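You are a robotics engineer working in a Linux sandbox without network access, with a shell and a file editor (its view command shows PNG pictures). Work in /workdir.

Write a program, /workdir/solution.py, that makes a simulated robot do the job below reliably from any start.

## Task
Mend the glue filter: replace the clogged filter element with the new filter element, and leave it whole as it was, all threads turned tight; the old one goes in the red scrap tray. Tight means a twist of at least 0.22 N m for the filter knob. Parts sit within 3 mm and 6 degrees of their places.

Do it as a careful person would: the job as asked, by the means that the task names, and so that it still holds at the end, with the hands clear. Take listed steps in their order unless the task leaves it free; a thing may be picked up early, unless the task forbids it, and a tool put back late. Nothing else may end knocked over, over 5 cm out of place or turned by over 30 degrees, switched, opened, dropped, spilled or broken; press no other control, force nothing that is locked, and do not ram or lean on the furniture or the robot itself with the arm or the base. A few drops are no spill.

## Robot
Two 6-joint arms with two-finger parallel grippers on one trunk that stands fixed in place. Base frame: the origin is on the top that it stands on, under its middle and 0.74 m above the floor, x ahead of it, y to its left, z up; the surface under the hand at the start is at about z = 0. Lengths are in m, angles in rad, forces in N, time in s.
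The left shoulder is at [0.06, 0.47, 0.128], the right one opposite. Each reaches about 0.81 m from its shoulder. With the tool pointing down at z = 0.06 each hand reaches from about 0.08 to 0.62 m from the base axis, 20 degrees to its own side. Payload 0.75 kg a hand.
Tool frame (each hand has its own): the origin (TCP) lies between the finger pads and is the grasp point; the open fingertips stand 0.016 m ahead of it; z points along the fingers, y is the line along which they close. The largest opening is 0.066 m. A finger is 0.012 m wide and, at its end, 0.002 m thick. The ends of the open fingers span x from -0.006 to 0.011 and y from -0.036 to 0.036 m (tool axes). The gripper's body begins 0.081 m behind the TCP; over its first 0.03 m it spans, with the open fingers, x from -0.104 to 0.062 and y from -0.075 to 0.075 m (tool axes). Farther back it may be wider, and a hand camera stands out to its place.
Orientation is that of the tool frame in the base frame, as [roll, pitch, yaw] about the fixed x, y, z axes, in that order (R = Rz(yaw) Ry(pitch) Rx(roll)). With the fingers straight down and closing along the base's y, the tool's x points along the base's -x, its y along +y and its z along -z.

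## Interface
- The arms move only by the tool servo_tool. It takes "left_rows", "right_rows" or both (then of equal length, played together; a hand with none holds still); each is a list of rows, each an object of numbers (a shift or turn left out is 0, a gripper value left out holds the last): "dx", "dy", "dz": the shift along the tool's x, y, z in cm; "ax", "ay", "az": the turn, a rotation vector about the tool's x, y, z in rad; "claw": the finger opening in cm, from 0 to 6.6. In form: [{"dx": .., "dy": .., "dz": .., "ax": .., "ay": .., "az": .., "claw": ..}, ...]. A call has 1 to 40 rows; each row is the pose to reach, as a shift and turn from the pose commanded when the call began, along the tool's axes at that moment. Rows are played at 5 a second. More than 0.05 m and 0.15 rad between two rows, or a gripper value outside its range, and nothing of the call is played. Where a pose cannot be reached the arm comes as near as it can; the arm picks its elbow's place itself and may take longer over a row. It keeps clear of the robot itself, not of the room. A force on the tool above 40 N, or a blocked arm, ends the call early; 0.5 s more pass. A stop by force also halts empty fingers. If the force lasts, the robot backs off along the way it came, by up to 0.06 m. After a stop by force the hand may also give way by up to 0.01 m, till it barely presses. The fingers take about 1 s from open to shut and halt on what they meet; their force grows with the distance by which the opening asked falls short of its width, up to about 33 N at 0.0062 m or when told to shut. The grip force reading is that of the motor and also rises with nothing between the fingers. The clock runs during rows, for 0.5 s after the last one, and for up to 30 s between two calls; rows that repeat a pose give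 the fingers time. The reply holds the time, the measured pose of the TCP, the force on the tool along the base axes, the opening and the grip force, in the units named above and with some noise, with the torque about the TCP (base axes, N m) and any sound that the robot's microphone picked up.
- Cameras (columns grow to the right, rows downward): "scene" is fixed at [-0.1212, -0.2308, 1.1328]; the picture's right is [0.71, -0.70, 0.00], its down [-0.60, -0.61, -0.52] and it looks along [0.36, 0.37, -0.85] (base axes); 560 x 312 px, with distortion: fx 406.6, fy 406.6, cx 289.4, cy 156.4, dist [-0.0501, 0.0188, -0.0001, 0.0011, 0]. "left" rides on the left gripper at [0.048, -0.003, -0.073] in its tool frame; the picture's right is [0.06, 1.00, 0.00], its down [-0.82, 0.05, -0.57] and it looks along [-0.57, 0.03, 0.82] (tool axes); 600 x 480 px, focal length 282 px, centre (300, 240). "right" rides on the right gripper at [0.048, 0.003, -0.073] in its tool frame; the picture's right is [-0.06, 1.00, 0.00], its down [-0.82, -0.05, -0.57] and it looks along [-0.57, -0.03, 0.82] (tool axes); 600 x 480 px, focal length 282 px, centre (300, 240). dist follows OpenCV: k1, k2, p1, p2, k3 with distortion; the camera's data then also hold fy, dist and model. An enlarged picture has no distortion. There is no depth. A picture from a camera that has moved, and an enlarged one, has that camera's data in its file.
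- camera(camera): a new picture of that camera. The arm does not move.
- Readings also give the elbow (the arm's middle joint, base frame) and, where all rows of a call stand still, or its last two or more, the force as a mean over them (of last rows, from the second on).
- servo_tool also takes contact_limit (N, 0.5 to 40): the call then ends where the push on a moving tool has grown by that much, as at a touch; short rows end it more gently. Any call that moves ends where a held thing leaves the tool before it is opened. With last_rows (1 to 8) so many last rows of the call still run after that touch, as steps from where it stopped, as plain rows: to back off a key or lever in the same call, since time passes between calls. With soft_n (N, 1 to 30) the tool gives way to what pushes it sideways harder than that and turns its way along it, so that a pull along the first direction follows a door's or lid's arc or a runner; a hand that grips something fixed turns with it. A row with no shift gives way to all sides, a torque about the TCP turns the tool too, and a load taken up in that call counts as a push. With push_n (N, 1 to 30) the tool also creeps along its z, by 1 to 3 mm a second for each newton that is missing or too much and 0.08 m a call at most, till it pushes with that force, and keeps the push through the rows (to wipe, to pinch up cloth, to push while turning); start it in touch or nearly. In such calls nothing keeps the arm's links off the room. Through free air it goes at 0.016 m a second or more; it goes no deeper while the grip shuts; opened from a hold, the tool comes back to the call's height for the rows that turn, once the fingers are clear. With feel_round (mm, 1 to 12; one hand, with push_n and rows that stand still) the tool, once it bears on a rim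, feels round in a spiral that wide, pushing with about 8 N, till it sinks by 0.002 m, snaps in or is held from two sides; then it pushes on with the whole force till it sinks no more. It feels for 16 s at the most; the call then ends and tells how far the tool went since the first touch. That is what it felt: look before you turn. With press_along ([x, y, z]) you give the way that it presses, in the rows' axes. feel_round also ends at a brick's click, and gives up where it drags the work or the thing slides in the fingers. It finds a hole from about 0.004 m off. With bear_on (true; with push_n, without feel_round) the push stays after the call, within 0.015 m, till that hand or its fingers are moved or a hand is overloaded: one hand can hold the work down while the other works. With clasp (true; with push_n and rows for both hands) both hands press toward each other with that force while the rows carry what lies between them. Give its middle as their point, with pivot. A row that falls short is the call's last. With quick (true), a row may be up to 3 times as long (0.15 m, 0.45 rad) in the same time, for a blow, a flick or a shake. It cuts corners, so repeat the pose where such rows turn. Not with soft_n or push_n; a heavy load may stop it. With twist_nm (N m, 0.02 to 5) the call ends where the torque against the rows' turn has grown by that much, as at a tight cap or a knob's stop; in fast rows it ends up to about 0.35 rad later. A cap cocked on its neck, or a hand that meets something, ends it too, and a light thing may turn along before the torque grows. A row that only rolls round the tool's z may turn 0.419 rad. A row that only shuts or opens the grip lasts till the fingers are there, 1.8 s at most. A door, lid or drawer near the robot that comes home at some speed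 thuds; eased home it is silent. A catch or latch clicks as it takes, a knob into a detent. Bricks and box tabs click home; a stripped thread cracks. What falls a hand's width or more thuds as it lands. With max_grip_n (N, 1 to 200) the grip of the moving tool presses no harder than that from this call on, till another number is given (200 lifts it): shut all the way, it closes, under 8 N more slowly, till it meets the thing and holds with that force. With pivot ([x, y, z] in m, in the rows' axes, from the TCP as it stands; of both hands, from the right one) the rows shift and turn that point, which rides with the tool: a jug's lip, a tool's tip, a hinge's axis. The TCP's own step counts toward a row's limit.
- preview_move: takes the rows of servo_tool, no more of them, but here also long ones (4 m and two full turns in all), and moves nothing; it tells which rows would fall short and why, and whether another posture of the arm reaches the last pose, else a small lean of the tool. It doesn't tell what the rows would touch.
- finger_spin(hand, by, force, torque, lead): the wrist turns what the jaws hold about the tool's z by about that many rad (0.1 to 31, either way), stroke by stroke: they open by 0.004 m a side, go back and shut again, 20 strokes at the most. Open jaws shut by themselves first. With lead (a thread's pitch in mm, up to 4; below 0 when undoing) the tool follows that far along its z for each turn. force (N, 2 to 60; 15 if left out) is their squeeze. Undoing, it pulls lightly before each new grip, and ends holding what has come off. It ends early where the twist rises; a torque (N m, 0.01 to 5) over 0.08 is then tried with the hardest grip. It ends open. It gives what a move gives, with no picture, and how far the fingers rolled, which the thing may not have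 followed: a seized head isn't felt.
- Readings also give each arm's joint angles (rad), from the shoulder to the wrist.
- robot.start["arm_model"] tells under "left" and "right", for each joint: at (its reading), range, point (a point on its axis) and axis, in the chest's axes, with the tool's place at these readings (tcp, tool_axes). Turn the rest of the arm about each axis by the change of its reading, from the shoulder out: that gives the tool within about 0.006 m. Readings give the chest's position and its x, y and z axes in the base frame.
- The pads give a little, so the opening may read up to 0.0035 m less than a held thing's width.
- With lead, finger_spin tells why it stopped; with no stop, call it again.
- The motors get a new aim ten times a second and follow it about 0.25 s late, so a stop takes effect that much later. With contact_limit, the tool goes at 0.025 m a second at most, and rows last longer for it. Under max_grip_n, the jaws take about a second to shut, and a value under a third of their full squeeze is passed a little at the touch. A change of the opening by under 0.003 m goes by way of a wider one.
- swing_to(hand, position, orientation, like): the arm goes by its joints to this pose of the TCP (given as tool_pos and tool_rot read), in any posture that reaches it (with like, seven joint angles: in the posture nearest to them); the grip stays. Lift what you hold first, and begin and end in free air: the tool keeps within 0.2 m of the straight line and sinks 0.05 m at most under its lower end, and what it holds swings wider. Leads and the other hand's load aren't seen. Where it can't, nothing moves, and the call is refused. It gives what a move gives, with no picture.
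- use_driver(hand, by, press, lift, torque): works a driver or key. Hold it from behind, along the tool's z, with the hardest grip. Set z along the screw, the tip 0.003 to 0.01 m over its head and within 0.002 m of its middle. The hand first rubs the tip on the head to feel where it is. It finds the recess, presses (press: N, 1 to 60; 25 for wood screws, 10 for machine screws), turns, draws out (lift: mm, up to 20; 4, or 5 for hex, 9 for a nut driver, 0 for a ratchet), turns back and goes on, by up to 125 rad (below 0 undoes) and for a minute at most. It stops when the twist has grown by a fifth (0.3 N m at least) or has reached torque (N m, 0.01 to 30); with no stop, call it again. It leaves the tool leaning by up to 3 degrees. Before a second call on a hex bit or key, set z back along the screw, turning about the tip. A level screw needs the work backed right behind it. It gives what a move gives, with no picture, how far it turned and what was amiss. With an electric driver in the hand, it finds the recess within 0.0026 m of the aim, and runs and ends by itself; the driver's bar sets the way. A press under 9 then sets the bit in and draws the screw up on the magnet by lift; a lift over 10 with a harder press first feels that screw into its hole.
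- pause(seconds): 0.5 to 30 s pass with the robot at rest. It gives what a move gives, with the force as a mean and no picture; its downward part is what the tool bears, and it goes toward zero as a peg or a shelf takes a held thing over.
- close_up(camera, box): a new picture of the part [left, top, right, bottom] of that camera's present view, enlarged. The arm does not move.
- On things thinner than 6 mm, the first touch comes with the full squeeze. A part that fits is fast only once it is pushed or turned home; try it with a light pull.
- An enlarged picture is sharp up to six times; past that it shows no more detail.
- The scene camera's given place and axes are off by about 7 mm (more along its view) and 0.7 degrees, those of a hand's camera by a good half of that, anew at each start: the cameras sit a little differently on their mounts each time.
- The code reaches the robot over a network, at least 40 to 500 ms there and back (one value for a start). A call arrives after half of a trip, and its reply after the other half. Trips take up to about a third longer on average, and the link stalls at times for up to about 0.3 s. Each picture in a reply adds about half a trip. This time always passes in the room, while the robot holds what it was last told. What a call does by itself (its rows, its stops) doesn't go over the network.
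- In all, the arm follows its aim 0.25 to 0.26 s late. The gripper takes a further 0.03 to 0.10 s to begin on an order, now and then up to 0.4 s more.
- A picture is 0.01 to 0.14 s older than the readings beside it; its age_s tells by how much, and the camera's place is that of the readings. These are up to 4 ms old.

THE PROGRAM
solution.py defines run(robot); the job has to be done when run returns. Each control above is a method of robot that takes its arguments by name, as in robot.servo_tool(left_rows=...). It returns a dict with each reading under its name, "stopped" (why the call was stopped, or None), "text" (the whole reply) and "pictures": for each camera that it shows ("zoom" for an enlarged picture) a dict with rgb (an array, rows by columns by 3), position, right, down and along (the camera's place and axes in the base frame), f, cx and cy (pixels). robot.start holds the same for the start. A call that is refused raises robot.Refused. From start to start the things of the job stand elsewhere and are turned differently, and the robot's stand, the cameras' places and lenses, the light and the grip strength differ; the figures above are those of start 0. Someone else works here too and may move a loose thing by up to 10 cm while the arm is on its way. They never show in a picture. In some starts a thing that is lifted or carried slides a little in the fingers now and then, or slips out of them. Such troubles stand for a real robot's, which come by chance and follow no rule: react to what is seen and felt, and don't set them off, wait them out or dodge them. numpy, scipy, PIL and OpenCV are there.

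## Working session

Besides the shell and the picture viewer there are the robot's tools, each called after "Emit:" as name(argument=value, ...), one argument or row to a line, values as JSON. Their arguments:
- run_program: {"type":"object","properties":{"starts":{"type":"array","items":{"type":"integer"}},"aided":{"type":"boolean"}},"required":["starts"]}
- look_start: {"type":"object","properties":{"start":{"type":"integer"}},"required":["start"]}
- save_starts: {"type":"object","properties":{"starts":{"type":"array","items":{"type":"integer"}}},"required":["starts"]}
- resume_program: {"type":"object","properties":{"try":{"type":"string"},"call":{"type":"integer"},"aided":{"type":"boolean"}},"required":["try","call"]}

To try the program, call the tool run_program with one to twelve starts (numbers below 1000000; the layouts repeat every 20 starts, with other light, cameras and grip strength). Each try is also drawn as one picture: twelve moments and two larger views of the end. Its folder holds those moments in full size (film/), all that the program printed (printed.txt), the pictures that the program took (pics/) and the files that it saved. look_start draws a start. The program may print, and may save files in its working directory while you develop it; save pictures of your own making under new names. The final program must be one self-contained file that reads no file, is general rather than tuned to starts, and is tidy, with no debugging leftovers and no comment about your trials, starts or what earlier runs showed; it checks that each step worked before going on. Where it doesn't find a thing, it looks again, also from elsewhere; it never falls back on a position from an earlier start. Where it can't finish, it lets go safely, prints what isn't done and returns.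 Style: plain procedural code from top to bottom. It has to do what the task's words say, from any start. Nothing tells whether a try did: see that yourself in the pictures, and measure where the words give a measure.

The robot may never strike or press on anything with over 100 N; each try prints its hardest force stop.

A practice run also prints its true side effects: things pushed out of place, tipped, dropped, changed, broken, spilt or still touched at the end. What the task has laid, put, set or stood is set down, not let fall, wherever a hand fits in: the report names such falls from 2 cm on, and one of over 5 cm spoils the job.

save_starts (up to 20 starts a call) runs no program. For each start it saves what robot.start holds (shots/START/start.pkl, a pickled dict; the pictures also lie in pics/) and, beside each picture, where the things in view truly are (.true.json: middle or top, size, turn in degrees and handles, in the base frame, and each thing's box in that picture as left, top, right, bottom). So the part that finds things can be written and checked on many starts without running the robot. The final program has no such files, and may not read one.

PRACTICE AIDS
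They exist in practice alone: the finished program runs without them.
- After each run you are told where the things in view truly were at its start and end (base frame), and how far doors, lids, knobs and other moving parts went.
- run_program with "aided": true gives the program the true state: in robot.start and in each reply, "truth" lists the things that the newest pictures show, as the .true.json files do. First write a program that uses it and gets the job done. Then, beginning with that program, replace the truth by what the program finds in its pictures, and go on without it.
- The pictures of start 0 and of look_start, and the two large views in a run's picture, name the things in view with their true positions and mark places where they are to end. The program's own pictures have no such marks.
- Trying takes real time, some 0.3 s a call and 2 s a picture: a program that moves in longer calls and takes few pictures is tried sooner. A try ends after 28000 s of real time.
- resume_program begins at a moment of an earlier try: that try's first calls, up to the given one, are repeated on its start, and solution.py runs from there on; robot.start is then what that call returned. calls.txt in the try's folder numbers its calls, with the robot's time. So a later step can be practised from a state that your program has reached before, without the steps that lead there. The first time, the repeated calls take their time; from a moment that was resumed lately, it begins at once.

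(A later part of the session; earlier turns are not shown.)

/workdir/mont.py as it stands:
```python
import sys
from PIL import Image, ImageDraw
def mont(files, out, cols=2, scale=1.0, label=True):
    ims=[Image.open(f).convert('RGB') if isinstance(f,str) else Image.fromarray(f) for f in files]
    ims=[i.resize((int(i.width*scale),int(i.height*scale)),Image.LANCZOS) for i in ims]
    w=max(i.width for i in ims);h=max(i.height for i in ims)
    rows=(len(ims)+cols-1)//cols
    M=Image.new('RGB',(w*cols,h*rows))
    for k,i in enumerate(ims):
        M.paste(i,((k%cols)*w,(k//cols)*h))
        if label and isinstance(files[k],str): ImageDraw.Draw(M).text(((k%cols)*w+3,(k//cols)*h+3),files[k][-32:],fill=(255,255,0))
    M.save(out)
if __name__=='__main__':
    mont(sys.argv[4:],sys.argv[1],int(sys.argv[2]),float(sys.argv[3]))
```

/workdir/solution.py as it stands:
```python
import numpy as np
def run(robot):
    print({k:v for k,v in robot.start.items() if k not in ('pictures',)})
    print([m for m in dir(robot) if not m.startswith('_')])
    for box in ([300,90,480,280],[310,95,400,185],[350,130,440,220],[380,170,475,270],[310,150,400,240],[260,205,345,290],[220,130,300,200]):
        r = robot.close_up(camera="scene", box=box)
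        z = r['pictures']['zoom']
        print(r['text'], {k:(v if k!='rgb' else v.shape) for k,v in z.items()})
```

View /workdir/v/a.png

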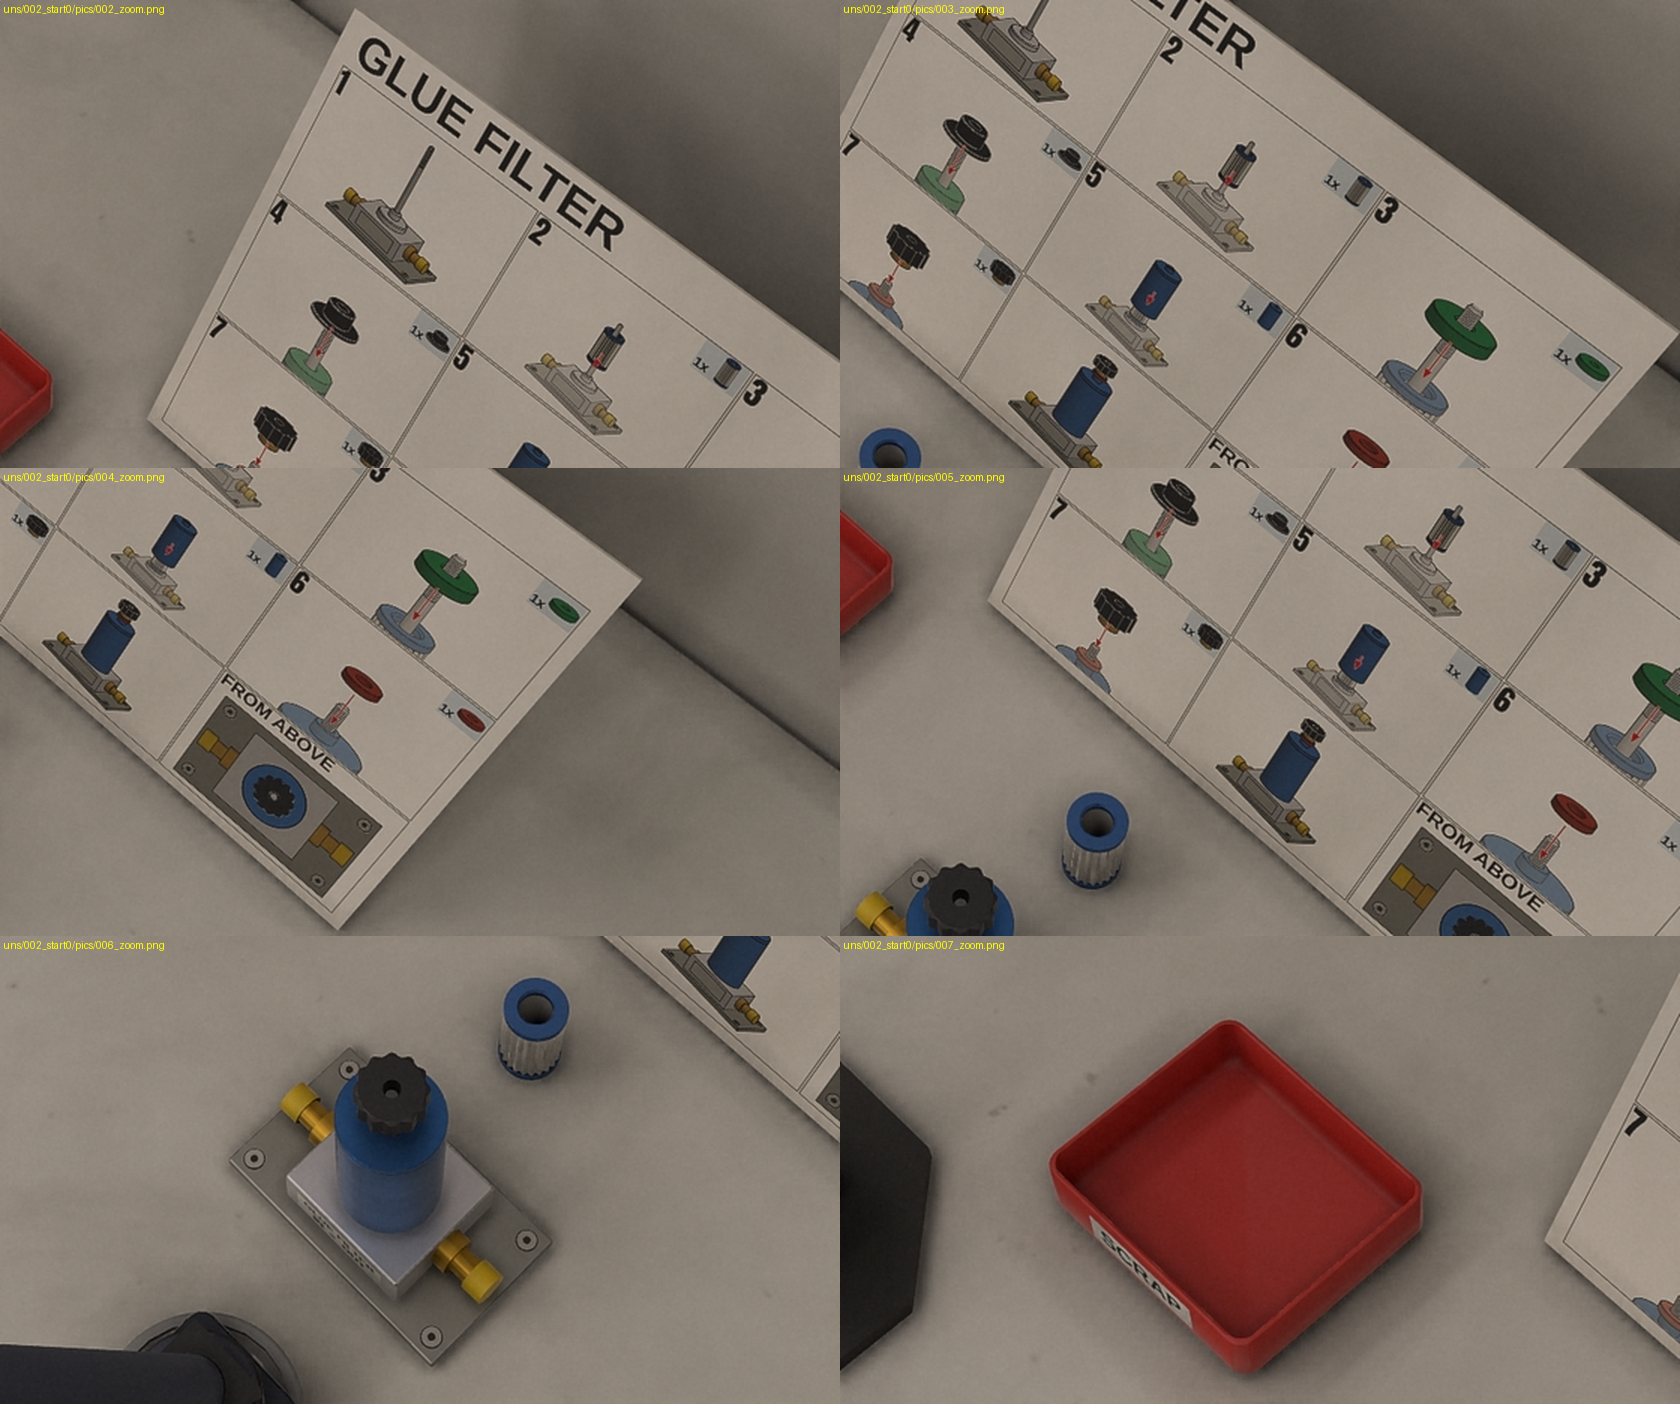

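```bash
cd /workdir; python3 mont.py v/a.png 3 1.0 $(for i in $(seq 0 19); do echo shots/$i/pics/000_scene.png; done); python3 - <<'EOF'
import pickle,json
for i in range(20):
    s=pickle.load(open(f'shots/{i}/start.pkl','rb'))
    t=json.load(open(f'shots/{i}/pics/000_scene.true.json'))
    print(i, s['left_tool_pos'], s['right_tool_pos'], s['chest position'], s['pictures']['scene']['position'], s['pictures']['scene']['rgb'].shape, s['pictures']['scene']['f'], s['arm_model']['left']['point'][1], s['arm_model']['right']['point'][1])
    for th in t['things']:
        print('    ',th['name'],th.get('centre',th.get('top')),th['size'],th['yaw'],th.get('foot_top_z'),th.get('box'))
EOF
```

```text
0 [0.3654, 0.4359, 0.318] [0.3005, -0.4696, 0.3261] [0.0001, -0.0001, 0.128] [-0.1212 -0.2308  1.1328] (312, 560, 3) 406.6 [0.06, 0.47, 0.0] [0.06, -0.47, 0.0]
     new filter element [0.262, 0.026, 0.03] [0.034, 0.034, 0.06] -3.0 [0.0, 0.06] [316, 213, 330, 232]
     filter housing [0.148, 0.02, 0.087] [0.054, 0.054, 0.104] -90.0 [0.035, 0.139] [287, 231, 308, 259]
     filter knob [0.148, 0.02, 0.155] [0.036, 0.036, 0.023] -90.0 [0.143, 0.166] [290, 226, 305, 242]
     red scrap tray [0.248, 0.3, 0.004] [0.134, 0.114] -90.0 None None
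     red scrap tray [0.248, 0.3, 0.018] [0.14, 0.12, 0.035] -90.0 [0.0, 0.035] [229, 143, 284, 195]
1 [0.3118, 0.2799, 0.3482] [0.3001, -0.4698, 0.3267] [-0.0, 0.0, 0.128] [-0.7997  0.4836  0.9358] (312, 560, 3) 406.6 [0.06, 0.47, 0.0] [0.06, -0.47, 0.0]
     new filter element [0.107, -0.147, 0.03] [0.034, 0.034, 0.06] -156.0 [0.0, 0.06] [322, 183, 333, 203]
     filter housing [0.148, 0.02, 0.087] [0.054, 0.054, 0.104] -90.0 [0.035, 0.139] [271, 172, 287, 205]
     filter knob [0.148, 0.02, 0.155] [0.036, 0.036, 0.023] -90.0 [0.143, 0.166] [273, 165, 284, 175]
     red scrap tray [0.248, 0.3, 0.004] [0.134, 0.114] -90.0 None None
     red scrap tray [0.248, 0.3, 0.018] [0.14, 0.12, 0.035] -90.0 [0.0, 0.035] [166, 191, 216, 231]
2 [0.2697, 0.2301, 0.3181] [0.3008, -0.4702, 0.326] [0.0001, 0.0001, 0.128] [-0.1287 -0.2087  1.0906] (312, 560, 3) 406.6 [0.06, 0.47, 0.0] [0.06, -0.47, 0.0]
     new filter element [0.262, -0.022, 0.03] [0.034, 0.034, 0.06] 98.0 [0.0, 0.06] [260, 137, 273, 156]
     filter housing [0.148, 0.02, 0.087] [0.054, 0.054, 0.104] -90.0 [0.035, 0.139] [224, 156, 249, 188]
     filter knob [0.148, 0.02, 0.155] [0.036, 0.036, 0.023] -90.0 [0.143, 0.166] [225, 155, 240, 170]
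     red scrap tray [0.248, 0.3, 0.004] [0.134, 0.114] -90.0 None None
     red scrap tray [0.248, 0.3, 0.018] [0.14, 0.12, 0.035] -90.0 [0.0, 0.035] [131, 96, 192, 147]
3 [0.3631, 0.4353, 0.3182] [0.3004, -0.47, 0.3262] [0.0001, -0.0001, 0.1279] [-0.5374 -0.9023  0.8888] (312, 560, 3) 406.6 [0.06, 0.47, 0.0] [0.06, -0.47, 0.0]
     new filter element [0.263, 0.131, 0.03] [0.034, 0.034, 0.06] -152.0 [0.0, 0.06] [258, 186, 267, 204]
     filter housing [0.148, 0.07, 0.087] [0.054, 0.054, 0.104] -90.0 [0.035, 0.139] [239, 186, 256, 217]
     filter knob [0.148, 0.07, 0.155] [0.036, 0.036, 0.023] -90.0 [0.143, 0.166] [241, 178, 252, 188]
     red scrap tray [0.248, 0.35, 0.004] [0.134, 0.114] -90.0 None None
     red scrap tray [0.248, 0.35, 0.018] [0.14, 0.12, 0.035] -90.0 [0.0, 0.035] [206, 163, 248, 191]
     leaflet [0.465, 0.161, 0.133] [0.42, 0.193, 0.265] -100.0 [0.0, 0.265] [253, 102, 343, 212]
4 [0.314, 0.3222, 0.3178] [0.3005, -0.4699, 0.3261] [-0.0001, 0.0001, 0.1279] [-0.1869 -0.1559  1.1049] (312, 560, 3) 406.6 [0.06, 0.47, 0.0] [0.06, -0.47, 0.0]
     new filter element [0.252, 0.031, 0.03] [0.034, 0.034, 0.06] -153.0 [0.0, 0.06] [259, 158, 272, 178]
     filter housing [0.148, 0.02, 0.087] [0.054, 0.054, 0.104] -90.0 [0.035, 0.139] [248, 181, 271, 210]
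     filter knob [0.148, 0.02, 0.155] [0.036, 0.036, 0.023] -90.0 [0.143, 0.166] [250, 178, 265, 193]
     red scrap tray [0.248, 0.3, 0.004] [0.134, 0.114] -90.0 None None
     red scrap tray [0.248, 0.3, 0.018] [0.14, 0.12, 0.035] -90.0 [0.0, 0.035] [150, 130, 208, 177]
     leaflet [0.412, -0.014, 0.133] [0.42, 0.193, 0.265] -89.0 [0.0, 0.265] [219, 50, 377, 167]
5 [0.3002, 0.4705, 0.3258] [0.2974, -0.1929, 0.3176] [0.0, -0.0001, 0.1279] [0.4964 0.1037 1.0619] (312, 560, 3) 370.3 [0.06, 0.47, 0.0] [0.06, -0.47, 0.0]
     new filter element [0.218, 0.114, 0.03] [0.034, 0.034, 0.06] 170.0 [0.0, 0.06] [282, 184, 294, 201]
     filter housing [0.102, 0.03, 0.087] [0.054, 0.054, 0.104] 90.0 [0.035, 0.139] [243, 135, 265, 164]
     filter knob [0.102, 0.03, 0.155] [0.036, 0.036, 0.023] 90.0 [0.143, 0.166] [245, 132, 259, 146]
     red scrap tray [0.002, -0.25, 0.004] [0.134, 0.114] 90.0 None None
     red scrap tray [0.002, -0.25, 0.018] [0.14, 0.12, 0.035] 90.0 [0.0, 0.035] [139, 112, 189, 155]
6 [0.2836, 0.3086, 0.3658] [0.3004, -0.4698, 0.3265] [0.0001, 0.0001, 0.1279] [-0.1746  0.1603  1.1044] (312, 560, 3) 385.2 [0.06, 0.47, 0.0] [0.06, -0.47, 0.0]
     new filter element [0.198, -0.09, 0.03] [0.034, 0.034, 0.06] -125.0 [0.0, 0.06] [316, 156, 328, 173]
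     filter housing [0.148, 0.07, 0.087] [0.054, 0.054, 0.104] -90.0 [0.035, 0.139] [267, 180, 288, 208]
     filter knob [0.148, 0.07, 0.155] [0.036, 0.036, 0.023] -90.0 [0.143, 0.166] [270, 177, 283, 191]
     red scrap tray [0.248, 0.35, 0.004] [0.134, 0.114] -90.0 None None
     red scrap tray [0.248, 0.35, 0.018] [0.14, 0.12, 0.035] -90.0 [0.0, 0.035] [150, 178, 207, 233]
7 [0.2761, 0.2228, 0.3178] [0.3002, -0.4702, 0.3265] [-0.0, -0.0, 0.1281] [-0.2109  0.0608  1.0885] (312, 560, 3) 406.6 [0.06, 0.47, 0.0] [0.06, -0.47, 0.0]
     new filter element [0.11, -0.205, 0.03] [0.034, 0.034, 0.06] -155.0 [0.0, 0.06] [345, 172, 361, 191]
     filter housing [0.148, 0.02, 0.087] [0.054, 0.054, 0.104] -90.0 [0.035, 0.139] [258, 167, 280, 197]
     filter knob [0.148, 0.02, 0.155] [0.036, 0.036, 0.023] -90.0 [0.143, 0.166] [261, 163, 275, 179]
     red scrap tray [0.248, 0.3, 0.004] [0.134, 0.114] -90.0 None None
     red scrap tray [0.248, 0.3, 0.018] [0.14, 0.12, 0.035] -90.0 [0.0, 0.035] [138, 154, 194, 207]
     leaflet [0.458, 0.057, 0.133] [0.42, 0.193, 0.265] -99.0 [0.0, 0.265] [148, 24, 307, 135]
8 [0.3089, 0.2833, 0.3525] [0.3004, -0.4701, 0.3265] [-0.0001, -0.0003, 0.128] [-0.1264 -0.0443  1.1117] (312, 560, 3) 406.6 [0.06, 0.47, 0.0] [0.06, -0.47, 0.0]
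     new filter element [0.239, -0.012, 0.03] [0.034, 0.034, 0.06] -77.0 [0.0, 0.06] [269, 149, 282, 167]
     filter housing [0.148, 0.02, 0.087] [0.054, 0.054, 0.104] -90.0 [0.035, 0.139] [252, 170, 275, 199]
     filter knob [0.148, 0.02, 0.155] [0.036, 0.036, 0.023] -90.0 [0.143, 0.166] [255, 170, 269, 185]
     red scrap tray [0.248, 0.3, 0.004] [0.134, 0.114] -90.0 None None
     leaflet [0.477, 0.133, 0.133] [0.42, 0.193, 0.265] -98.0 [0.0, 0.265] [133, 15, 298, 124]
     red scrap tray [0.248, 0.3, 0.018] [0.14, 0.12, 0.035] -90.0 [0.0, 0.035] [140, 139, 193, 183]
9 [0.3, 0.4704, 0.3259] [0.3049, -0.1812, 0.3168] [0.0001, -0.0, 0.1281] [ 1.0542 -0.7268  0.6219] (312, 560, 3) 406.6 [0.06, 0.47, 0.0] [0.06, -0.47, 0.0]
     new filter element [0.238, 0.086, 0.03] [0.034, 0.034, 0.06] 150.0 [0.0, 0.06] [311, 201, 322, 223]
     filter housing [0.102, 0.03, 0.087] [0.054, 0.054, 0.104] 90.0 [0.035, 0.139] [267, 172, 283, 205]
     filter knob [0.102, 0.03, 0.155] [0.036, 0.036, 0.023] 90.0 [0.143, 0.166] [269, 163, 280, 172]
     red scrap tray [0.002, -0.25, 0.004] [0.134, 0.114] 90.0 None None
     red scrap tray [0.002, -0.25, 0.018] [0.14, 0.12, 0.035] 90.0 [0.0, 0.035] [157, 205, 214, 241]
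10 [0.2714, 0.2287, 0.3179] [0.3005, -0.4702, 0.326] [0.0001, 0.0, 0.128] [-0.3845 -0.666   0.7811] (312, 560, 3) 406.6 [0.06, 0.47, 0.0] [0.06, -0.47, 0.0]
     new filter element [0.054, -0.165, 0.03] [0.034, 0.034, 0.06] -135.0 [0.0, 0.06] [241, 241, 257, 269]
     filter housing [0.148, 0.02, 0.087] [0.054, 0.054, 0.104] -90.0 [0.035, 0.139] [213, 167, 236, 206]
     filter knob [0.148, 0.02, 0.155] [0.036, 0.036, 0.023] -90.0 [0.143, 0.166] [215, 157, 229, 170]
     red scrap tray [0.248, 0.3, 0.004] [0.134, 0.114] -90.0 None None
     red scrap tray [0.248, 0.3, 0.018] [0.14, 0.12, 0.035] -90.0 [0.0, 0.035] [165, 133, 219, 171]
     leaflet [0.398, -0.048, 0.133] [0.42, 0.193, 0.265] -97.0 [0.0, 0.265] [237, 71, 380, 227]
11 [0.2997, 0.1899, 0.3173] [0.2819, -0.0695, 0.316] [0.0001, 0.0, 0.128] [-0.2715  0.5956  0.7839] (312, 560, 3) 378.5 [0.06, 0.47, 0.0] [0.06, -0.47, 0.0]
     new filter element [0.209, -0.196, 0.03] [0.034, 0.034, 0.06] -21.0 [0.0, 0.06] [304, 128, 315, 150]
     filter housing [0.148, 0.02, 0.087] [0.054, 0.054, 0.104] -90.0 [0.035, 0.139] [273, 156, 295, 194]
     filter knob [0.148, 0.02, 0.155] [0.036, 0.036, 0.023] -90.0 [0.143, 0.166] [277, 145, 291, 159]
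     red scrap tray [0.248, 0.3, 0.004] [0.134, 0.114] -90.0 None None
     leaflet [0.501, -0.07, 0.133] [0.42, 0.193, 0.265] -91.0 [0.0, 0.265] [129, 33, 276, 181]
     red scrap tray [0.248, 0.3, 0.018] [0.14, 0.12, 0.035] -90.0 [0.0, 0.035] [161, 210, 220, 278]
12 [0.3007, 0.2912, 0.3183] [0.3002, -0.4699, 0.3265] [0.0, -0.0001, 0.1279] [-0.4302 -0.8928  1.036 ] (312, 560, 3) 406.6 [0.06, 0.47, 0.0] [0.06, -0.47, 0.0]
     new filter element [0.098, -0.131, 0.03] [0.034, 0.034, 0.06] 96.0 [0.0, 0.06] [252, 209, 263, 228]
     filter housing [0.148, 0.02, 0.087] [0.054, 0.054, 0.104] -90.0 [0.035, 0.139] [234, 163, 251, 192]
     filter knob [0.148, 0.02, 0.155] [0.036, 0.036, 0.023] -90.0 [0.143, 0.166] [236, 156, 246, 166]
     red scrap tray [0.248, 0.3, 0.004] [0.134, 0.114] -90.0 None None
     red scrap tray [0.248, 0.3, 0.018] [0.14, 0.12, 0.035] -90.0 [0.0, 0.035] [203, 129, 245, 161]
     leaflet [0.44, -0.019, 0.133] [0.42, 0.193, 0.265] -94.0 [0.0, 0.265] [261, 82, 365, 201]
13 [0.3724, 0.4717, 0.3181] [0.3007, -0.4701, 0.3265] [0.0, -0.0, 0.1281] [-0.1348  0.1157  1.1651] (312, 560, 3) 394.0 [0.06, 0.47, 0.0] [0.06, -0.47, 0.0]
     new filter element [0.245, 0.086, 0.03] [0.034, 0.034, 0.06] 99.0 [0.0, 0.06] [274, 164, 286, 180]
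     filter housing [0.148, 0.02, 0.087] [0.054, 0.054, 0.104] -90.0 [0.035, 0.139] [298, 182, 318, 208]
     filter knob [0.148, 0.02, 0.155] [0.036, 0.036, 0.023] -90.0 [0.143, 0.166] [302, 180, 317, 195]
     red scrap tray [0.248, 0.3, 0.004] [0.134, 0.114] -90.0 None None
     red scrap tray [0.248, 0.3, 0.018] [0.14, 0.12, 0.035] -90.0 [0.0, 0.035] [185, 160, 236, 206]
14 [0.307, 0.2849, 0.3415] [0.3002, -0.4701, 0.3262] [-0.0001, -0.0001, 0.128] [-0.1259 -0.03    1.1108] (312, 560, 3) 406.6 [0.06, 0.47, 0.0] [0.06, -0.47, 0.0]
     new filter element [0.291, 0.023, 0.03] [0.034, 0.034, 0.06] 38.0 [0.0, 0.06] [247, 123, 261, 142]
     filter housing [0.148, 0.02, 0.087] [0.054, 0.054, 0.104] -90.0 [0.035, 0.139] [245, 161, 268, 190]
     filter knob [0.148, 0.02, 0.155] [0.036, 0.036, 0.023] -90.0 [0.143, 0.166] [248, 160, 263, 176]
     red scrap tray [0.248, 0.3, 0.004] [0.134, 0.114] -90.0 None None
     red scrap tray [0.248, 0.3, 0.018] [0.14, 0.12, 0.035] -90.0 [0.0, 0.035] [132, 134, 184, 181]
     leaflet [0.486, 0.009, 0.133] [0.42, 0.193, 0.265] -95.0 [0.0, 0.265] [163, 4, 331, 106]
15 [0.3099, 0.1728, 0.3168] [0.2634, -0.1224, 0.3171] [0.0, -0.0001, 0.1283] [-0.1517  0.0335  1.0561] (312, 560, 3) 406.6 [0.06, 0.47, 0.0] [0.06, -0.47, 0.0]
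     new filter element [0.292, -0.32, 0.03] [0.034, 0.034, 0.06] -49.0 [0.0, 0.06] [422, 131, 442, 151]
     filter housing [0.148, 0.02, 0.087] [0.054, 0.054, 0.104] -90.0 [0.035, 0.139] [294, 158, 317, 188]
     filter knob [0.148, 0.02, 0.155] [0.036, 0.036, 0.023] -90.0 [0.143, 0.166] [299, 156, 314, 172]
     red scrap tray [0.248, 0.3, 0.004] [0.134, 0.114] -90.0 None None
     leaflet [0.48, 0.144, 0.133] [0.42, 0.193, 0.265] -105.0 [0.0, 0.265] [196, -8, 360, 121]
     red scrap tray [0.248, 0.3, 0.018] [0.14, 0.12, 0.035] -90.0 [0.0, 0.035] [178, 112, 235, 159]
16 [0.2848, 0.2112, 0.3179] [0.3006, -0.4701, 0.3263] [-0.0001, -0.0001, 0.128] [-0.2484 -0.0969  1.0853] (312, 560, 3) 406.6 [0.06, 0.47, 0.0] [0.06, -0.47, 0.0]
     new filter element [0.129, -0.149, 0.03] [0.034, 0.034, 0.06] -164.0 [0.0, 0.06] [311, 168, 326, 187]
     filter housing [0.148, 0.02, 0.087] [0.054, 0.054, 0.104] -90.0 [0.035, 0.139] [245, 144, 267, 175]
     filter knob [0.148, 0.02, 0.155] [0.036, 0.036, 0.023] -90.0 [0.143, 0.166] [247, 140, 262, 156]
     red scrap tray [0.248, 0.3, 0.004] [0.134, 0.114] -90.0 None None
     red scrap tray [0.248, 0.3, 0.018] [0.14, 0.12, 0.035] -90.0 [0.0, 0.035] [138, 107, 193, 151]
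     leaflet [0.433, -0.033, 0.133] [0.42, 0.193, 0.265] -92.0 [0.0, 0.265] [206, 4, 370, 119]
17 [0.2705, 0.1062, 0.3167] [0.276, -0.0888, 0.3164] [-0.0001, 0.0, 0.128] [-0.1635 -0.078   1.0191] (312, 560, 3) 357.1 [0.06, 0.47, 0.0] [0.06, -0.47, 0.0]
     new filter element [0.09, -0.184, 0.03] [0.034, 0.034, 0.06] -88.0 [0.0, 0.06] [350, 181, 366, 197]
     filter housing [0.148, -0.03, 0.087] [0.054, 0.054, 0.104] -90.0 [0.035, 0.139] [303, 132, 325, 161]
     filter knob [0.148, -0.03, 0.155] [0.036, 0.036, 0.023] -90.0 [0.143, 0.166] [308, 130, 323, 144]
     red scrap tray [0.248, 0.25, 0.004] [0.134, 0.114] -90.0 None None
     leaflet [0.393, -0.114, 0.133] [0.42, 0.193, 0.265] -99.0 [0.0, 0.265] [289, -5, 472, 150]
     red scrap tray [0.248, 0.25, 0.018] [0.14, 0.12, 0.035] -90.0 [0.0, 0.035] [209, 70, 265, 120]
18 [0.2908, 0.2029, 0.3171] [0.3008, -0.4703, 0.3261] [0.0, 0.0001, 0.128] [-0.216  -0.0739  1.0909] (312, 560, 3) 406.6 [0.06, 0.47, 0.0] [0.06, -0.47, 0.0]
     new filter element [0.168, -0.152, 0.03] [0.034, 0.034, 0.06] -47.0 [0.0, 0.06] [316, 159, 329, 178]
     filter housing [0.148, 0.02, 0.087] [0.054, 0.054, 0.104] -90.0 [0.035, 0.139] [246, 154, 270, 184]
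     filter knob [0.148, 0.02, 0.155] [0.036, 0.036, 0.023] -90.0 [0.143, 0.166] [249, 150, 263, 166]
     red scrap tray [0.248, 0.3, 0.004] [0.134, 0.114] -90.0 None None
     leaflet [0.44, 0.04, 0.133] [0.42, 0.193, 0.265] -87.0 [0.0, 0.265] [164, 12, 330, 120]
     red scrap tray [0.248, 0.3, 0.018] [0.14, 0.12, 0.035] -90.0 [0.0, 0.035] [137, 124, 191, 166]
19 [0.2676, 0.3225, 0.3184] [0.3001, -0.47, 0.326] [-0.0, -0.0001, 0.1278] [-0.1615 -0.1392  1.0921] (312, 560, 3) 406.6 [0.06, 0.47, 0.0] [0.06, -0.47, 0.0]
     new filter element [0.287, 0.016, 0.03] [0.034, 0.034, 0.06] 85.0 [0.0, 0.06] [259, 155, 272, 174]
     filter housing [0.148, 0.02, 0.087] [0.054, 0.054, 0.104] -90.0 [0.035, 0.139] [240, 189, 263, 219]
     filter knob [0.148, 0.02, 0.155] [0.036, 0.036, 0.023] -90.0 [0.143, 0.166] [242, 187, 257, 202]
     red scrap tray [0.248, 0.3, 0.004] [0.134, 0.114] -90.0 None None
     red scrap tray [0.248, 0.3, 0.018] [0.14, 0.12, 0.035] -90.0 [0.0, 0.035] [138, 140, 197, 187]
     leaflet [0.501, 0.083, 0.133] [0.42, 0.193, 0.265] -88.0 [0.0, 0.265] [177, 25, 334, 138]
```

View /workdir/v/a.png

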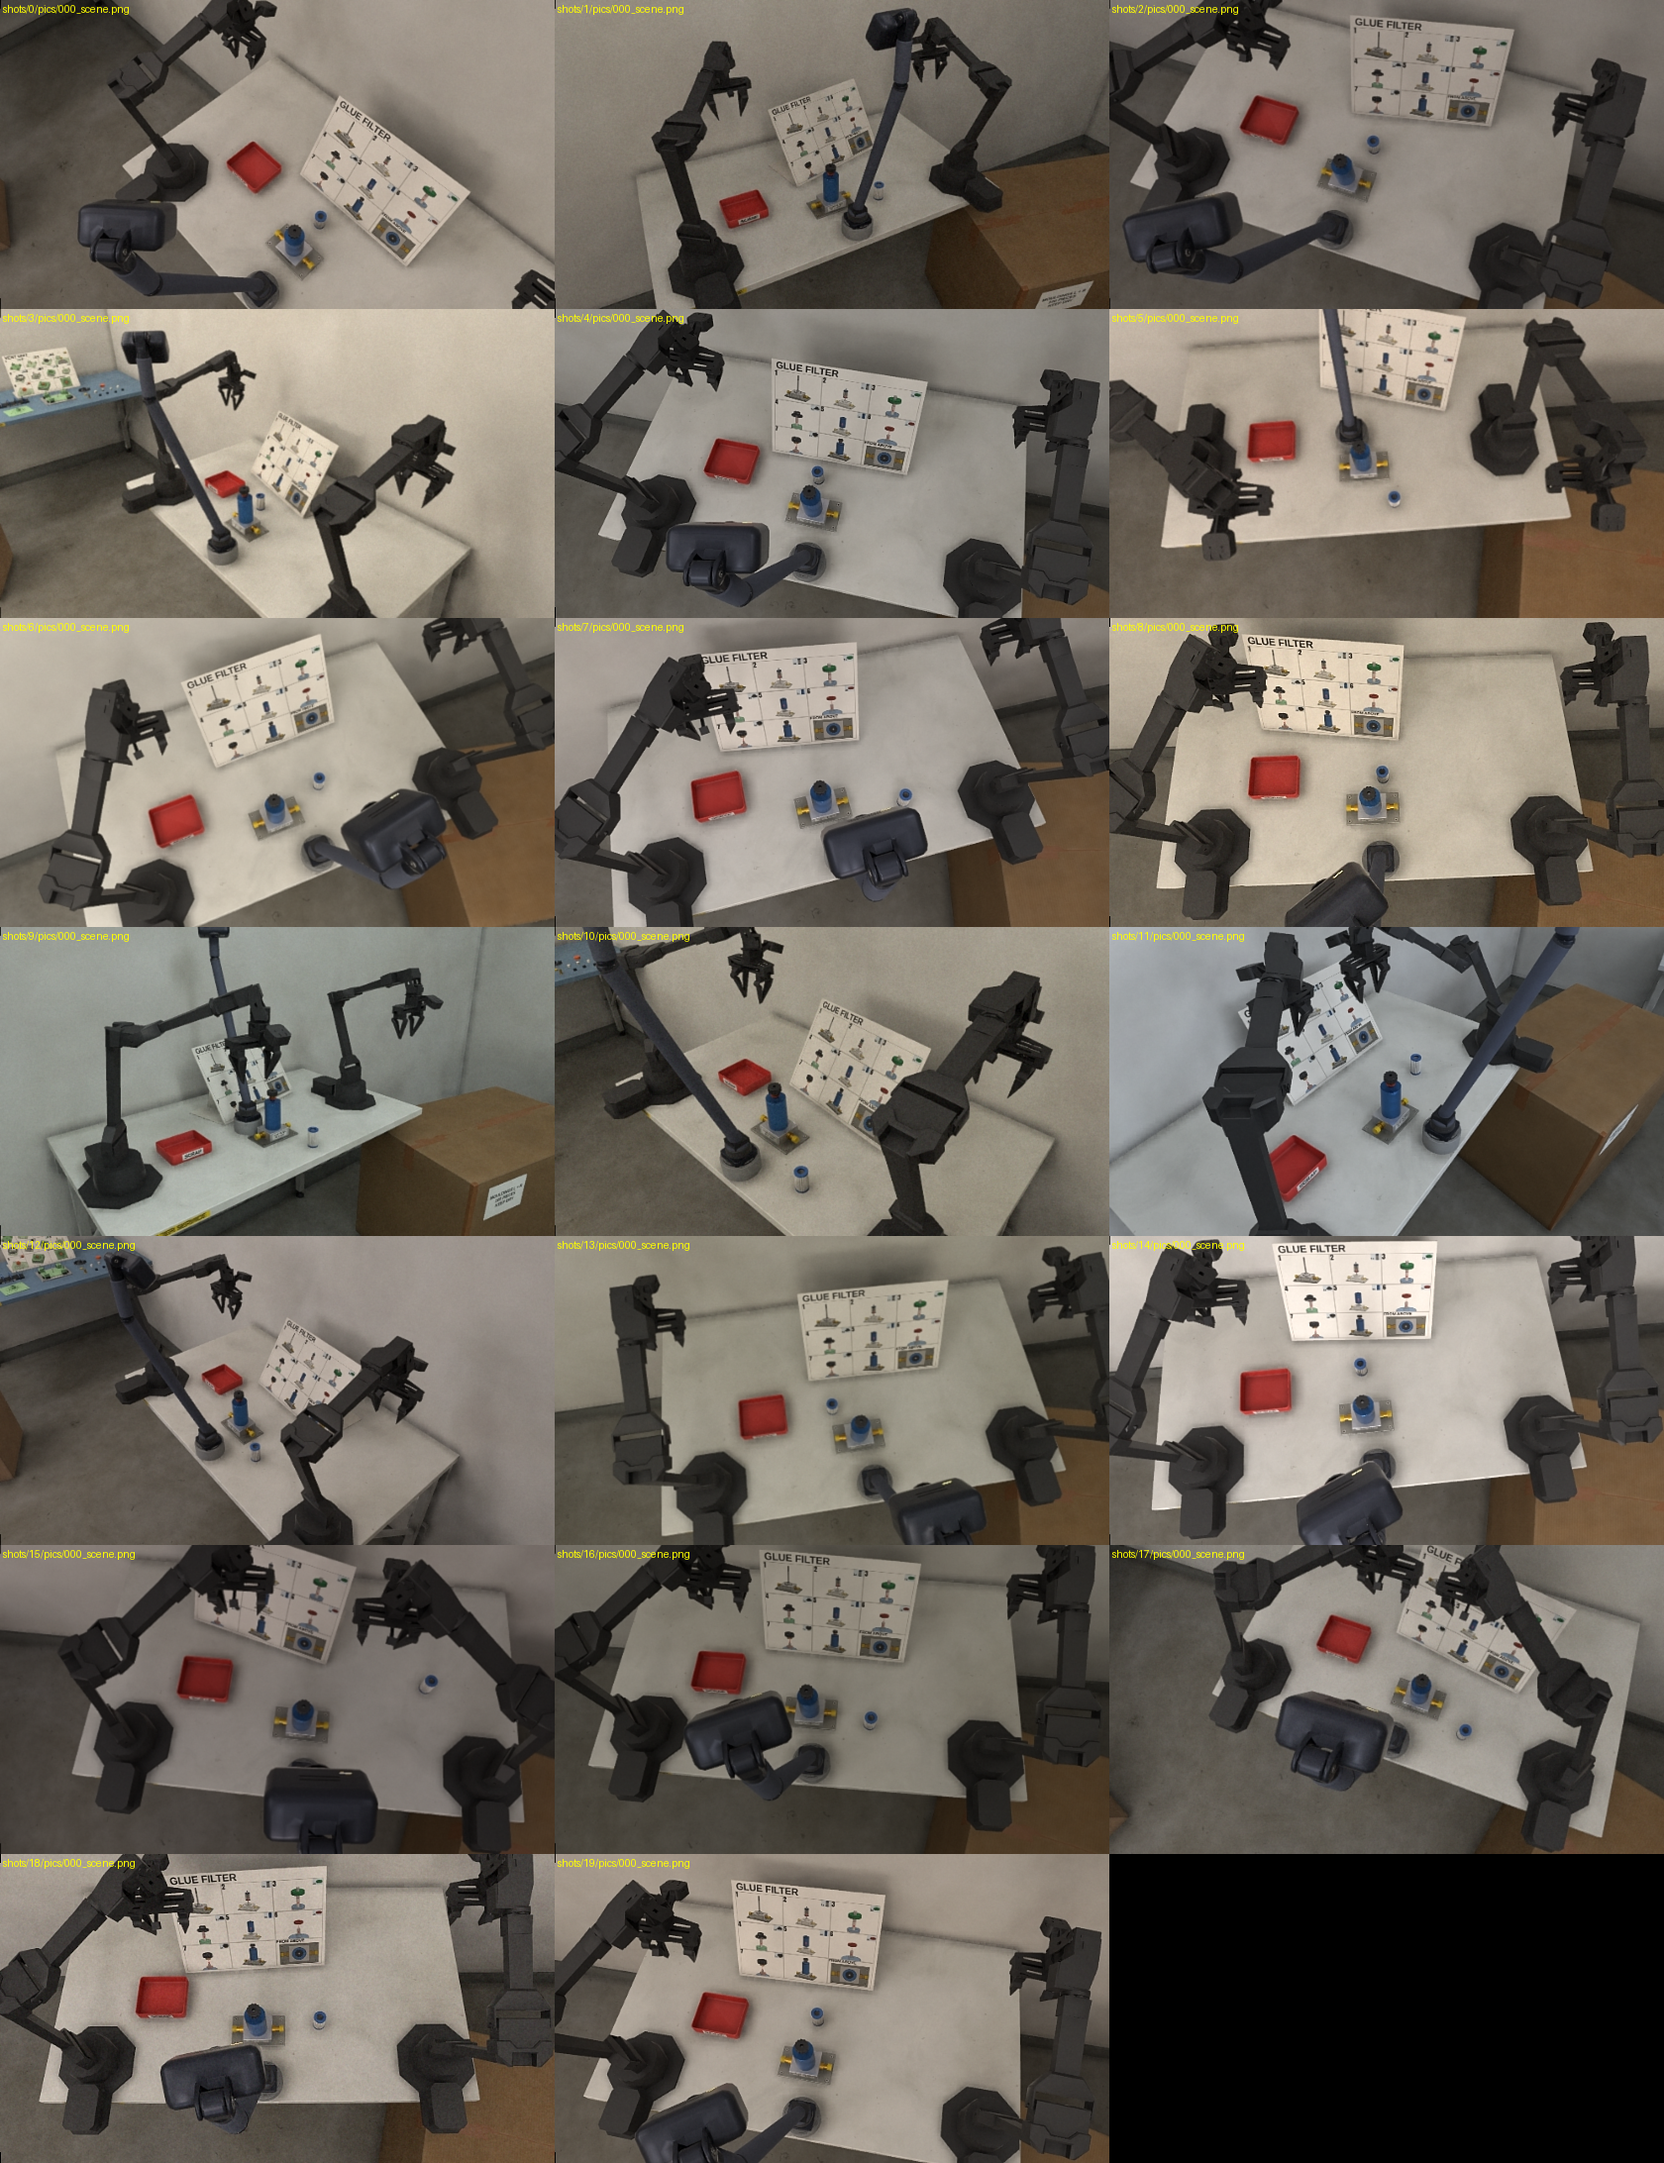

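```bash
cd /workdir; cat > lib0.py <<'EOF'
import numpy as np, pickle, time
from scipy.spatial.transform import Rotation as Rot
np.set_printoptions(precision=4, suppress=True, linewidth=200)
S = {}
LOG = []
def note(r, tag=''):
    for k, v in r.items():
        if k not in ('pictures',): S[k] = v
    LOG.append((tag, {k: v for k, v in r.items()}))
    return r
def pose(h):
    return np.array(S[h+'_tool_pos']), Rot.from_euler('xyz', S[h+'_tool_rot']).as_matrix()
def down(yaw, pitch=0.0, roll=0.0):
    return Rot.from_euler('z', yaw).as_matrix() @ np.diag([-1., 1, -1]) @ Rot.from_euler('y', pitch).as_matrix() @ Rot.from_euler('x', roll).as_matrix()
def rows_to(h, p, R, step=0.03, astep=0.1, claw=None, hold=0):
    p0, R0 = pose(h)
    d = R0.T @ (np.array(p) - p0)
    w = Rot.from_matrix(R0.T @ R).as_rotvec()
    n = int(max(1, np.ceil(np.linalg.norm(d)/step), np.ceil(np.linalg.norm(w)/astep)))
    rows = []
    for i in list(range(1, n+1)) + [n]*hold:
        a = i/n
        row = dict(dx=100*a*d[0], dy=100*a*d[1], dz=100*a*d[2], ax=a*w[0], ay=a*w[1], az=a*w[2])
        if claw is not None: row['claw'] = claw
        rows.append({k: float(v) for k, v in row.items()})
    return rows
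def move(robot, h, p, R, step=0.03, astep=0.1, claw=None, hold=0, **kw):
    t = time.time()
    r = note(robot.servo_tool(**{h+'_rows': rows_to(h, p, R, step, astep, claw, hold)}, **kw), 'move')
    p1, R1 = pose(h)
    print('move', h, np.array(p), 'err mm', (p1-p)*1000, 'deg', np.degrees(Rot.from_matrix(R1@R.T).as_rotvec()), 'F', r[h+'_contact_force'], r['stopped'], list(r['pictures']), 'real %.1f' % (time.time()-t), 't', r['t'])
    return r
def dump(name='log.pkl'):
    pickle.dump(LOG, open(name, 'wb'))
EOF
cat lib0.py > solution.py; cat >> solution.py <<'EOF'
def run(robot):
    note(robot.start)
    import os; print(os.getcwd())
    h='left'
    r = move(robot,h,[0.2,0.25,0.30],down(-1.3))
    print(r['text']); print(r.keys())
    r = move(robot,h,[0.148,0.02,0.25],down(-1.38))
    r = move(robot,h,[0.148,0.02,0.25],down(-1.38))
    r = move(robot,h,[0.148,0.02,0.25],down(-1.38))
    print(r['text'])
    r = note(robot.camera(camera=h)); print(r['text'], r.keys())
    r = move(robot,h,[0.148,0.02,0.20],down(-1.38))
    r = note(robot.camera(camera=h))
    r = note(robot.close_up(camera=h,box=[200,80,400,240]))
    r = move(robot,h,[0.148,0.02,0.25],down(-1.38))
    r = move(robot,h,[0.135,0.10,0.25],down(-1.38))
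    r = move(robot,h,[0.135,0.10,0.16],down(-1.38,-0.6))
    r = note(robot.camera(camera=h))
    r = note(robot.close_up(camera=h,box=[200,120,400,280]))
    r = move(robot,h,[0.2,0.1,0.25],down(0))
    r = move(robot,h,[0.25,0.03,0.25],down(0))
    r = note(robot.camera(camera=h))
    print(robot.preview_move(left_rows=rows_to(h,[0.148,0.02,0.15],down(0))))
    dump()
EOF
```

```text
(no output)
```

Emit:
run_program(
  starts=[0],
  aided=true,
)

```text
start 0: the program ran to its end; ended at 20 s after 17 calls; force stops 0; side effects: none; picture: runs/003_start0/film.png
truly, at the start (base frame, m): new filter element middle [0.262, 0.026, 0.03], turned -3.0 degrees; filter housing middle [0.148, 0.02, 0.087], turned -90.0 degrees; filter knob middle [0.148, 0.02, 0.155], turned -90.0 degrees; red scrap tray top [0.248, 0.3, 0.004], turned -90.0 degrees; red scrap tray middle [0.248, 0.3, 0.018], turned -90.0 degrees
truly, at the end (base frame, m): new filter element middle [0.262, 0.026, 0.03], turned -3.0 degrees; filter housing middle [0.148, 0.02, 0.087], turned -90.0 degrees; fibre washer middle [0.148, 0.02, 0.141], turned -90.0 degrees; filter knob middle [0.148, 0.02, 0.155], turned -90.0 degrees; red scrap tray top [0.248, 0.3, 0.004], turned -90.0 degrees; leaflet middle [0.435, -0.025, 0.133], turned -90.0 degrees; red scrap tray middle [0.248, 0.3, 0.018], turned -90.0 degrees
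gripper_width: 0.066
left_gripper_force: 0.1
left_joint angles: [1.375, 0.38, 0.0, 0.972, 0.003, 1.791, -0.005]
left_elbow: [0.0921, 0.306, 0.3839]
right_tool_pos: [0.3007, -0.4696, 0.3263]
right_tool_rot: [-3.142, -0.007, -3.138]
right_contact_force: [-0.3, -0.5, -0.2]
right_moment: [-0.05, 0.04, 0.03]
right_gripper_width: 0.066
right_gripper_force: 0.1
right_joint angles: [0.002, -0.335, 0.0, 1.583, 0.0, 1.901, -0.003]
right_elbow: [0.0181, -0.47, 0.4309]
left joints allow a turn about the tool's z of: [2.967, -2.967]
chest position: [0.0001, -0.0001, 0.128]
chest axes: [[1.0, 0.0, 0.0], [0.0, 1.0, 0.0], [0.0, 0.0, 1.0]]
taken dict_keys(['stopped', 'text', 'taken', 'truth', 'pictures'])
move left [0.148 0.02  0.2  ] err mm [ 1.6 -2.6 -9.7] deg [1.4442 0.3767 0.3683] F [1.9, -6.2, 2.3] None [] real 0.5 t 8.9
move left [0.148 0.02  0.25 ] err mm [ 0.5  0.9 -6.2] deg [0.6141 0.1435 0.1954] F [-0.3, 0.1, -2.1] None [] real 0.5 t 10.5
move left [0.135 0.1   0.25 ] err mm [-2.   0.1  6.2] deg [-0.6366 -0.3314 -0.2046] F [0.8, -5.4, 2.4] None [] real 0.6 t 11.7
move left [0.135 0.1   0.16 ] err mm [0.3 0.4 0.6] deg [-0.1445  0.1451 -0.2649] F [0.4, -4.4, -0.3] None [] real 1.1 t 13.8
move left [0.2  0.1  0.25] err mm [-0.7  4.8  5.9] deg [-1.4095 -0.5145 -0.0976] F [-2.1, 4.4, -2.4] None [] real 1.5 t 17.9
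move left [0.25 0.03 0.25] err mm [0.  0.5 0.6] deg [0.0905 0.1723 0.4922] F [-4.8, 6.9, -4.9] None [] real 0.9 t 19.3
{'stopped': None, 'text': 'every row is in reach', 'every row is in reach': '', 'truth': [{'name': 'new filter element', 'centre': [0.262, 0.026, 0.03], 'size': [0.034, 0.034, 0.06], 'yaw': -3.0, 'tilt': 0, 'foot_top_z': [0.0, 0.06]}, {'name': 'filter housing', 'centre': [0.148, 0.02, 0.087], 'size': [0.054, 0.054, 0.104], 'yaw': -90.0, 'tilt': 0, 'foot_top_z': [0.035, 0.139]}, {'name': 'fibre washer', 'centre': [0.148, 0.02, 0.141], 'size': [0.024, 0.024, 0.005], 'yaw': -90.0, 'tilt': 0, 'foot_top_z': [0.138, 0.143]}, {'name': 'filter knob', 'centre': [0.148, 0.02, 0.155], 'size': [0.036, 0.036, 0.023], 'yaw': -90.0, 'tilt': 0, 'foot_top_z': [0.143, 0.166]}, {'name': 'red scrap tray', 'top': [0.248, 0.3, 0.004], 'size': [0.134, 0.114], 'yaw': -90.0}, {'name': 'leaflet', 'centre': [0.435, -0.025, 0.133], 'size': [0.42, 0.193, 0.265], 'yaw': -90.0, 'tilt': 0, 'foot_top_z': [0.0, 0.265]}, {'name': 'red scrap tray', 'centre': [0.248, 0.3, 0.018], 'size': [0.14, 0.12, 0.035], 'yaw': -90.0, 'tilt': 0, 'foot_top_z': [0.0, 0.035]}], 'pictures': {}}
```

```bash
cd /workdir; head -c 5000 runs/003_start0/printed.txt; ls runs/003_start0 runs/003_start0/pics;  python3 mont.py v/a.png 3 1.0 runs/003_start0/pics/00[1-9]*.png runs/003_start0/pics/01*.png
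```

```text
/workdir/runs/003_start0
move left [0.2  0.25 0.3 ] err mm [-1.8  2.1  1.2] deg [ 0.5513 -0.4746  0.5942] F [-0.9, 1.8, -1.0] None [] real 1.4 t 3.4
t: 3.4
left_tool_pos: [0.1982, 0.2521, 0.3012]
left_tool_rot: [3.131, -0.007, 1.852]
left_contact_force: [-0.9, 1.8, -1.0]
left_moment: [0.08, 0.06, -0.04]
left_gripper_width: 0.066
left_gripper_force: 0.0
left_joint angles: [1.014, -0.304, 0.0, 1.644, -0.012, 1.806, -0.278]
left_elbow: [0.0431, 0.4978, 0.4321]
right_tool_pos: [0.3006, -0.4696, 0.3262]
right_tool_rot: [-3.142, -0.007, -3.138]
right_contact_force: [-0.8, 0.5, 0.6]
right_moment: [0.03, 0.06, -0.04]
right_gripper_width: 0.066
right_gripper_force: 0.0
right_joint angles: [0.002, -0.335, 0.0, 1.583, 0.0, 1.901, -0.003]
right_elbow: [0.0181, -0.47, 0.4309]
left joints allow a turn about the tool's z of: [2.618, -3.316]
chest position: [0.0001, -0.0001, 0.128]
chest axes: [[1.0, 0.0, 0.0], [0.0, 1.0, 0.0], [0.0, 0.0, 1.0]]
dict_keys(['stopped', 'text', 't', 'left_tool_pos', 'left_tool_rot', 'left_contact_force', 'left_moment', 'left_gripper_width', 'left_gripper_force', 'left_joint angles', 'left_elbow', 'right_tool_pos', 'right_tool_rot', 'right_contact_force', 'right_moment', 'right_gripper_width', 'right_gripper_force', 'right_joint angles', 'right_elbow', "left joints allow a turn about the tool's z of", 'chest position', 'chest axes', 'truth', 'pictures'])
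move left [0.148 0.02  0.25 ] err mm [-1.2 -0.7 -0.8] deg [-0.0218 -0.505  -0.6064] F [-1.1, 6.8, -3.7] None [] real 0.9 t 5.9
move left [0.148 0.02  0.25 ] err mm [-2.  -1.3 -0.3] deg [ 0.0393  0.1003 -0.435 ] F [-1.9, 7.6, -3.9] None [] real 0.6 t 6.7
move left [0.148 0.02  0.25 ] err mm [ 0.5 -0.5 -0.4] deg [ 0.0735  0.2238 -0.0338] F [-1.4, 5.3, -2.4] None [] real 0.3 t 7.6
t: 7.6
left_tool_pos: [0.1485, 0.0195, 0.2496]
left_tool_rot: [-3.138, -0.002, 1.761]
left_contact_force: [-1.4, 5.3, -2.4]
left_moment: [-0.15, -0.08, -0.02]
left_gripper_width: 0.066
left_gripper_force: 0.1
left_joint angles: [1.375, 0.38, 0.0, 0.972, 0.003, 1.791, -0.005]
left_elbow: [0.0921, 0.306, 0.3839]
right_tool_pos: [0.3007, -0.4696, 0.3263]
right_tool_rot: [-3.142, -0.007, -3.138]
right_contact_force: [-0.3, -0.5, -0.2]
right_moment: [-0.05, 0.04, 0.03]
right_gripper_width: 0.066
right_gripper_force: 0.1
right_joint angles: [0.002, -0.335, 0.0, 1.583, 0.0, 1.901, -0.003]
right_elbow: [0.0181, -0.47, 0.4309]
left joints allow a turn about the tool's z of: [2.967, -2.967]
chest position: [0.0001, -0.0001, 0.128]
chest axes: [[1.0, 0.0, 0.0], [0.0, 1.0, 0.0], [0.0, 0.0, 1.0]]
taken dict_keys(['stopped', 'text', 'taken', 'truth', 'pictures'])
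move left [0.148 0.02  0.2  ] err mm [ 1.6 -2.6 -9.7] deg [1.4442 0.3767 0.3683] F [1.9, -6.2, 2.3] None [] real 0.5 t 8.9
move left [0.148 0.02  0.25 ] err mm [ 0.5  0.9 -6.2] deg [0.6141 0.1435 0.1954] F [-0.3, 0.1, -2.1] None [] real 0.5 t 10.5
move left [0.135 0.1   0.25 ] err mm [-2.   0.1  6.2] deg [-0.6366 -0.3314 -0.2046] F [0.8, -5.4, 2.4] None [] real 0.6 t 11.7
move left [0.135 0.1   0.16 ] err mm [0.3 0.4 0.6] deg [-0.1445  0.1451 -0.2649] F [0.4, -4.4, -0.3] None [] real 1.1 t 13.8
move left [0.2  0.1  0.25] err mm [-0.7  4.8  5.9] deg [-1.4095 -0.5145 -0.0976] F [-2.1, 4.4, -2.4] None [] real 1.5 t 17.9
move left [0.25 0.03 0.25] err mm [0.  0.5 0.6] deg [0.0905 0.1723 0.4922] F [-4.8, 6.9, -4.9] None [] real 0.9 t 19.3
{'stopped': None, 'text': 'every row is in reach', 'every row is in reach': '', 'truth': [{'name': 'new filter element', 'centre': [0.262, 0.026, 0.03], 'size': [0.034, 0.034, 0.06], 'yaw': -3.0, 'tilt': 0, 'foot_top_z': [0.0, 0.06]}, {'name': 'filter housing', 'centre': [0.148, 0.02, 0.087], 'size': [0.054, 0.054, 0.104], 'yaw': -90.0, 'tilt': 0, 'foot_top_z': [0.035, 0.139]}, {'name': 'fibre washer', 'centre': [0.148, 0.02, 0.141], 'size': [0.024, 0.024, 0.005], 'yaw': -90.0, 'tilt': 0, 'foot_top_z': [0.138, 0.143]}, {'name': 'filter knob', 'centre': [0.148, 0.02, 0.155], 'size': [0.036, 0.036, 0.023], 'yaw': -90.0, 'tilt': 0, 'foot_top_z': [0.143, 0.166]}, {'name': 'red scrap tray', 'top': [0.248, 0.3, 0.004], 'size': [0.134, 0.114], 'yaw': -90.0}, {'name': 'leaflet', 'centre': [0.435, -0.025, 0.133], 'size': [0.42, 0.193, 0.265], 'yaw': -90.0, 'tilt': 0, 'foot_top_z': [0.0, 0.265]}, {'name': 'red scrap tray', 'centre': [0.248, 0.3, 0.018], 'size': [0.14, 0.12, 0.035], 'yaw': -90.0, 'tilt': 0, 'foot_top_z': [0.0, 0.035]}], 'pictures': {}}
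runs/003_start0:
calls.txt
film
film.png
log.pkl
pics
printed.txt
solution.py

runs/003_start0/pics:
000_left.json
000_left.png
000_right.json
000_right.png
000_scene.json
000_scene.png
006_left.json
006_left.png
008_left.json
008_left.png
009_zoom.json
009_zoom.png
014_left.json
014_left.png
015_zoom.json
015_zoom.png
019_left.json
019_left.png
```

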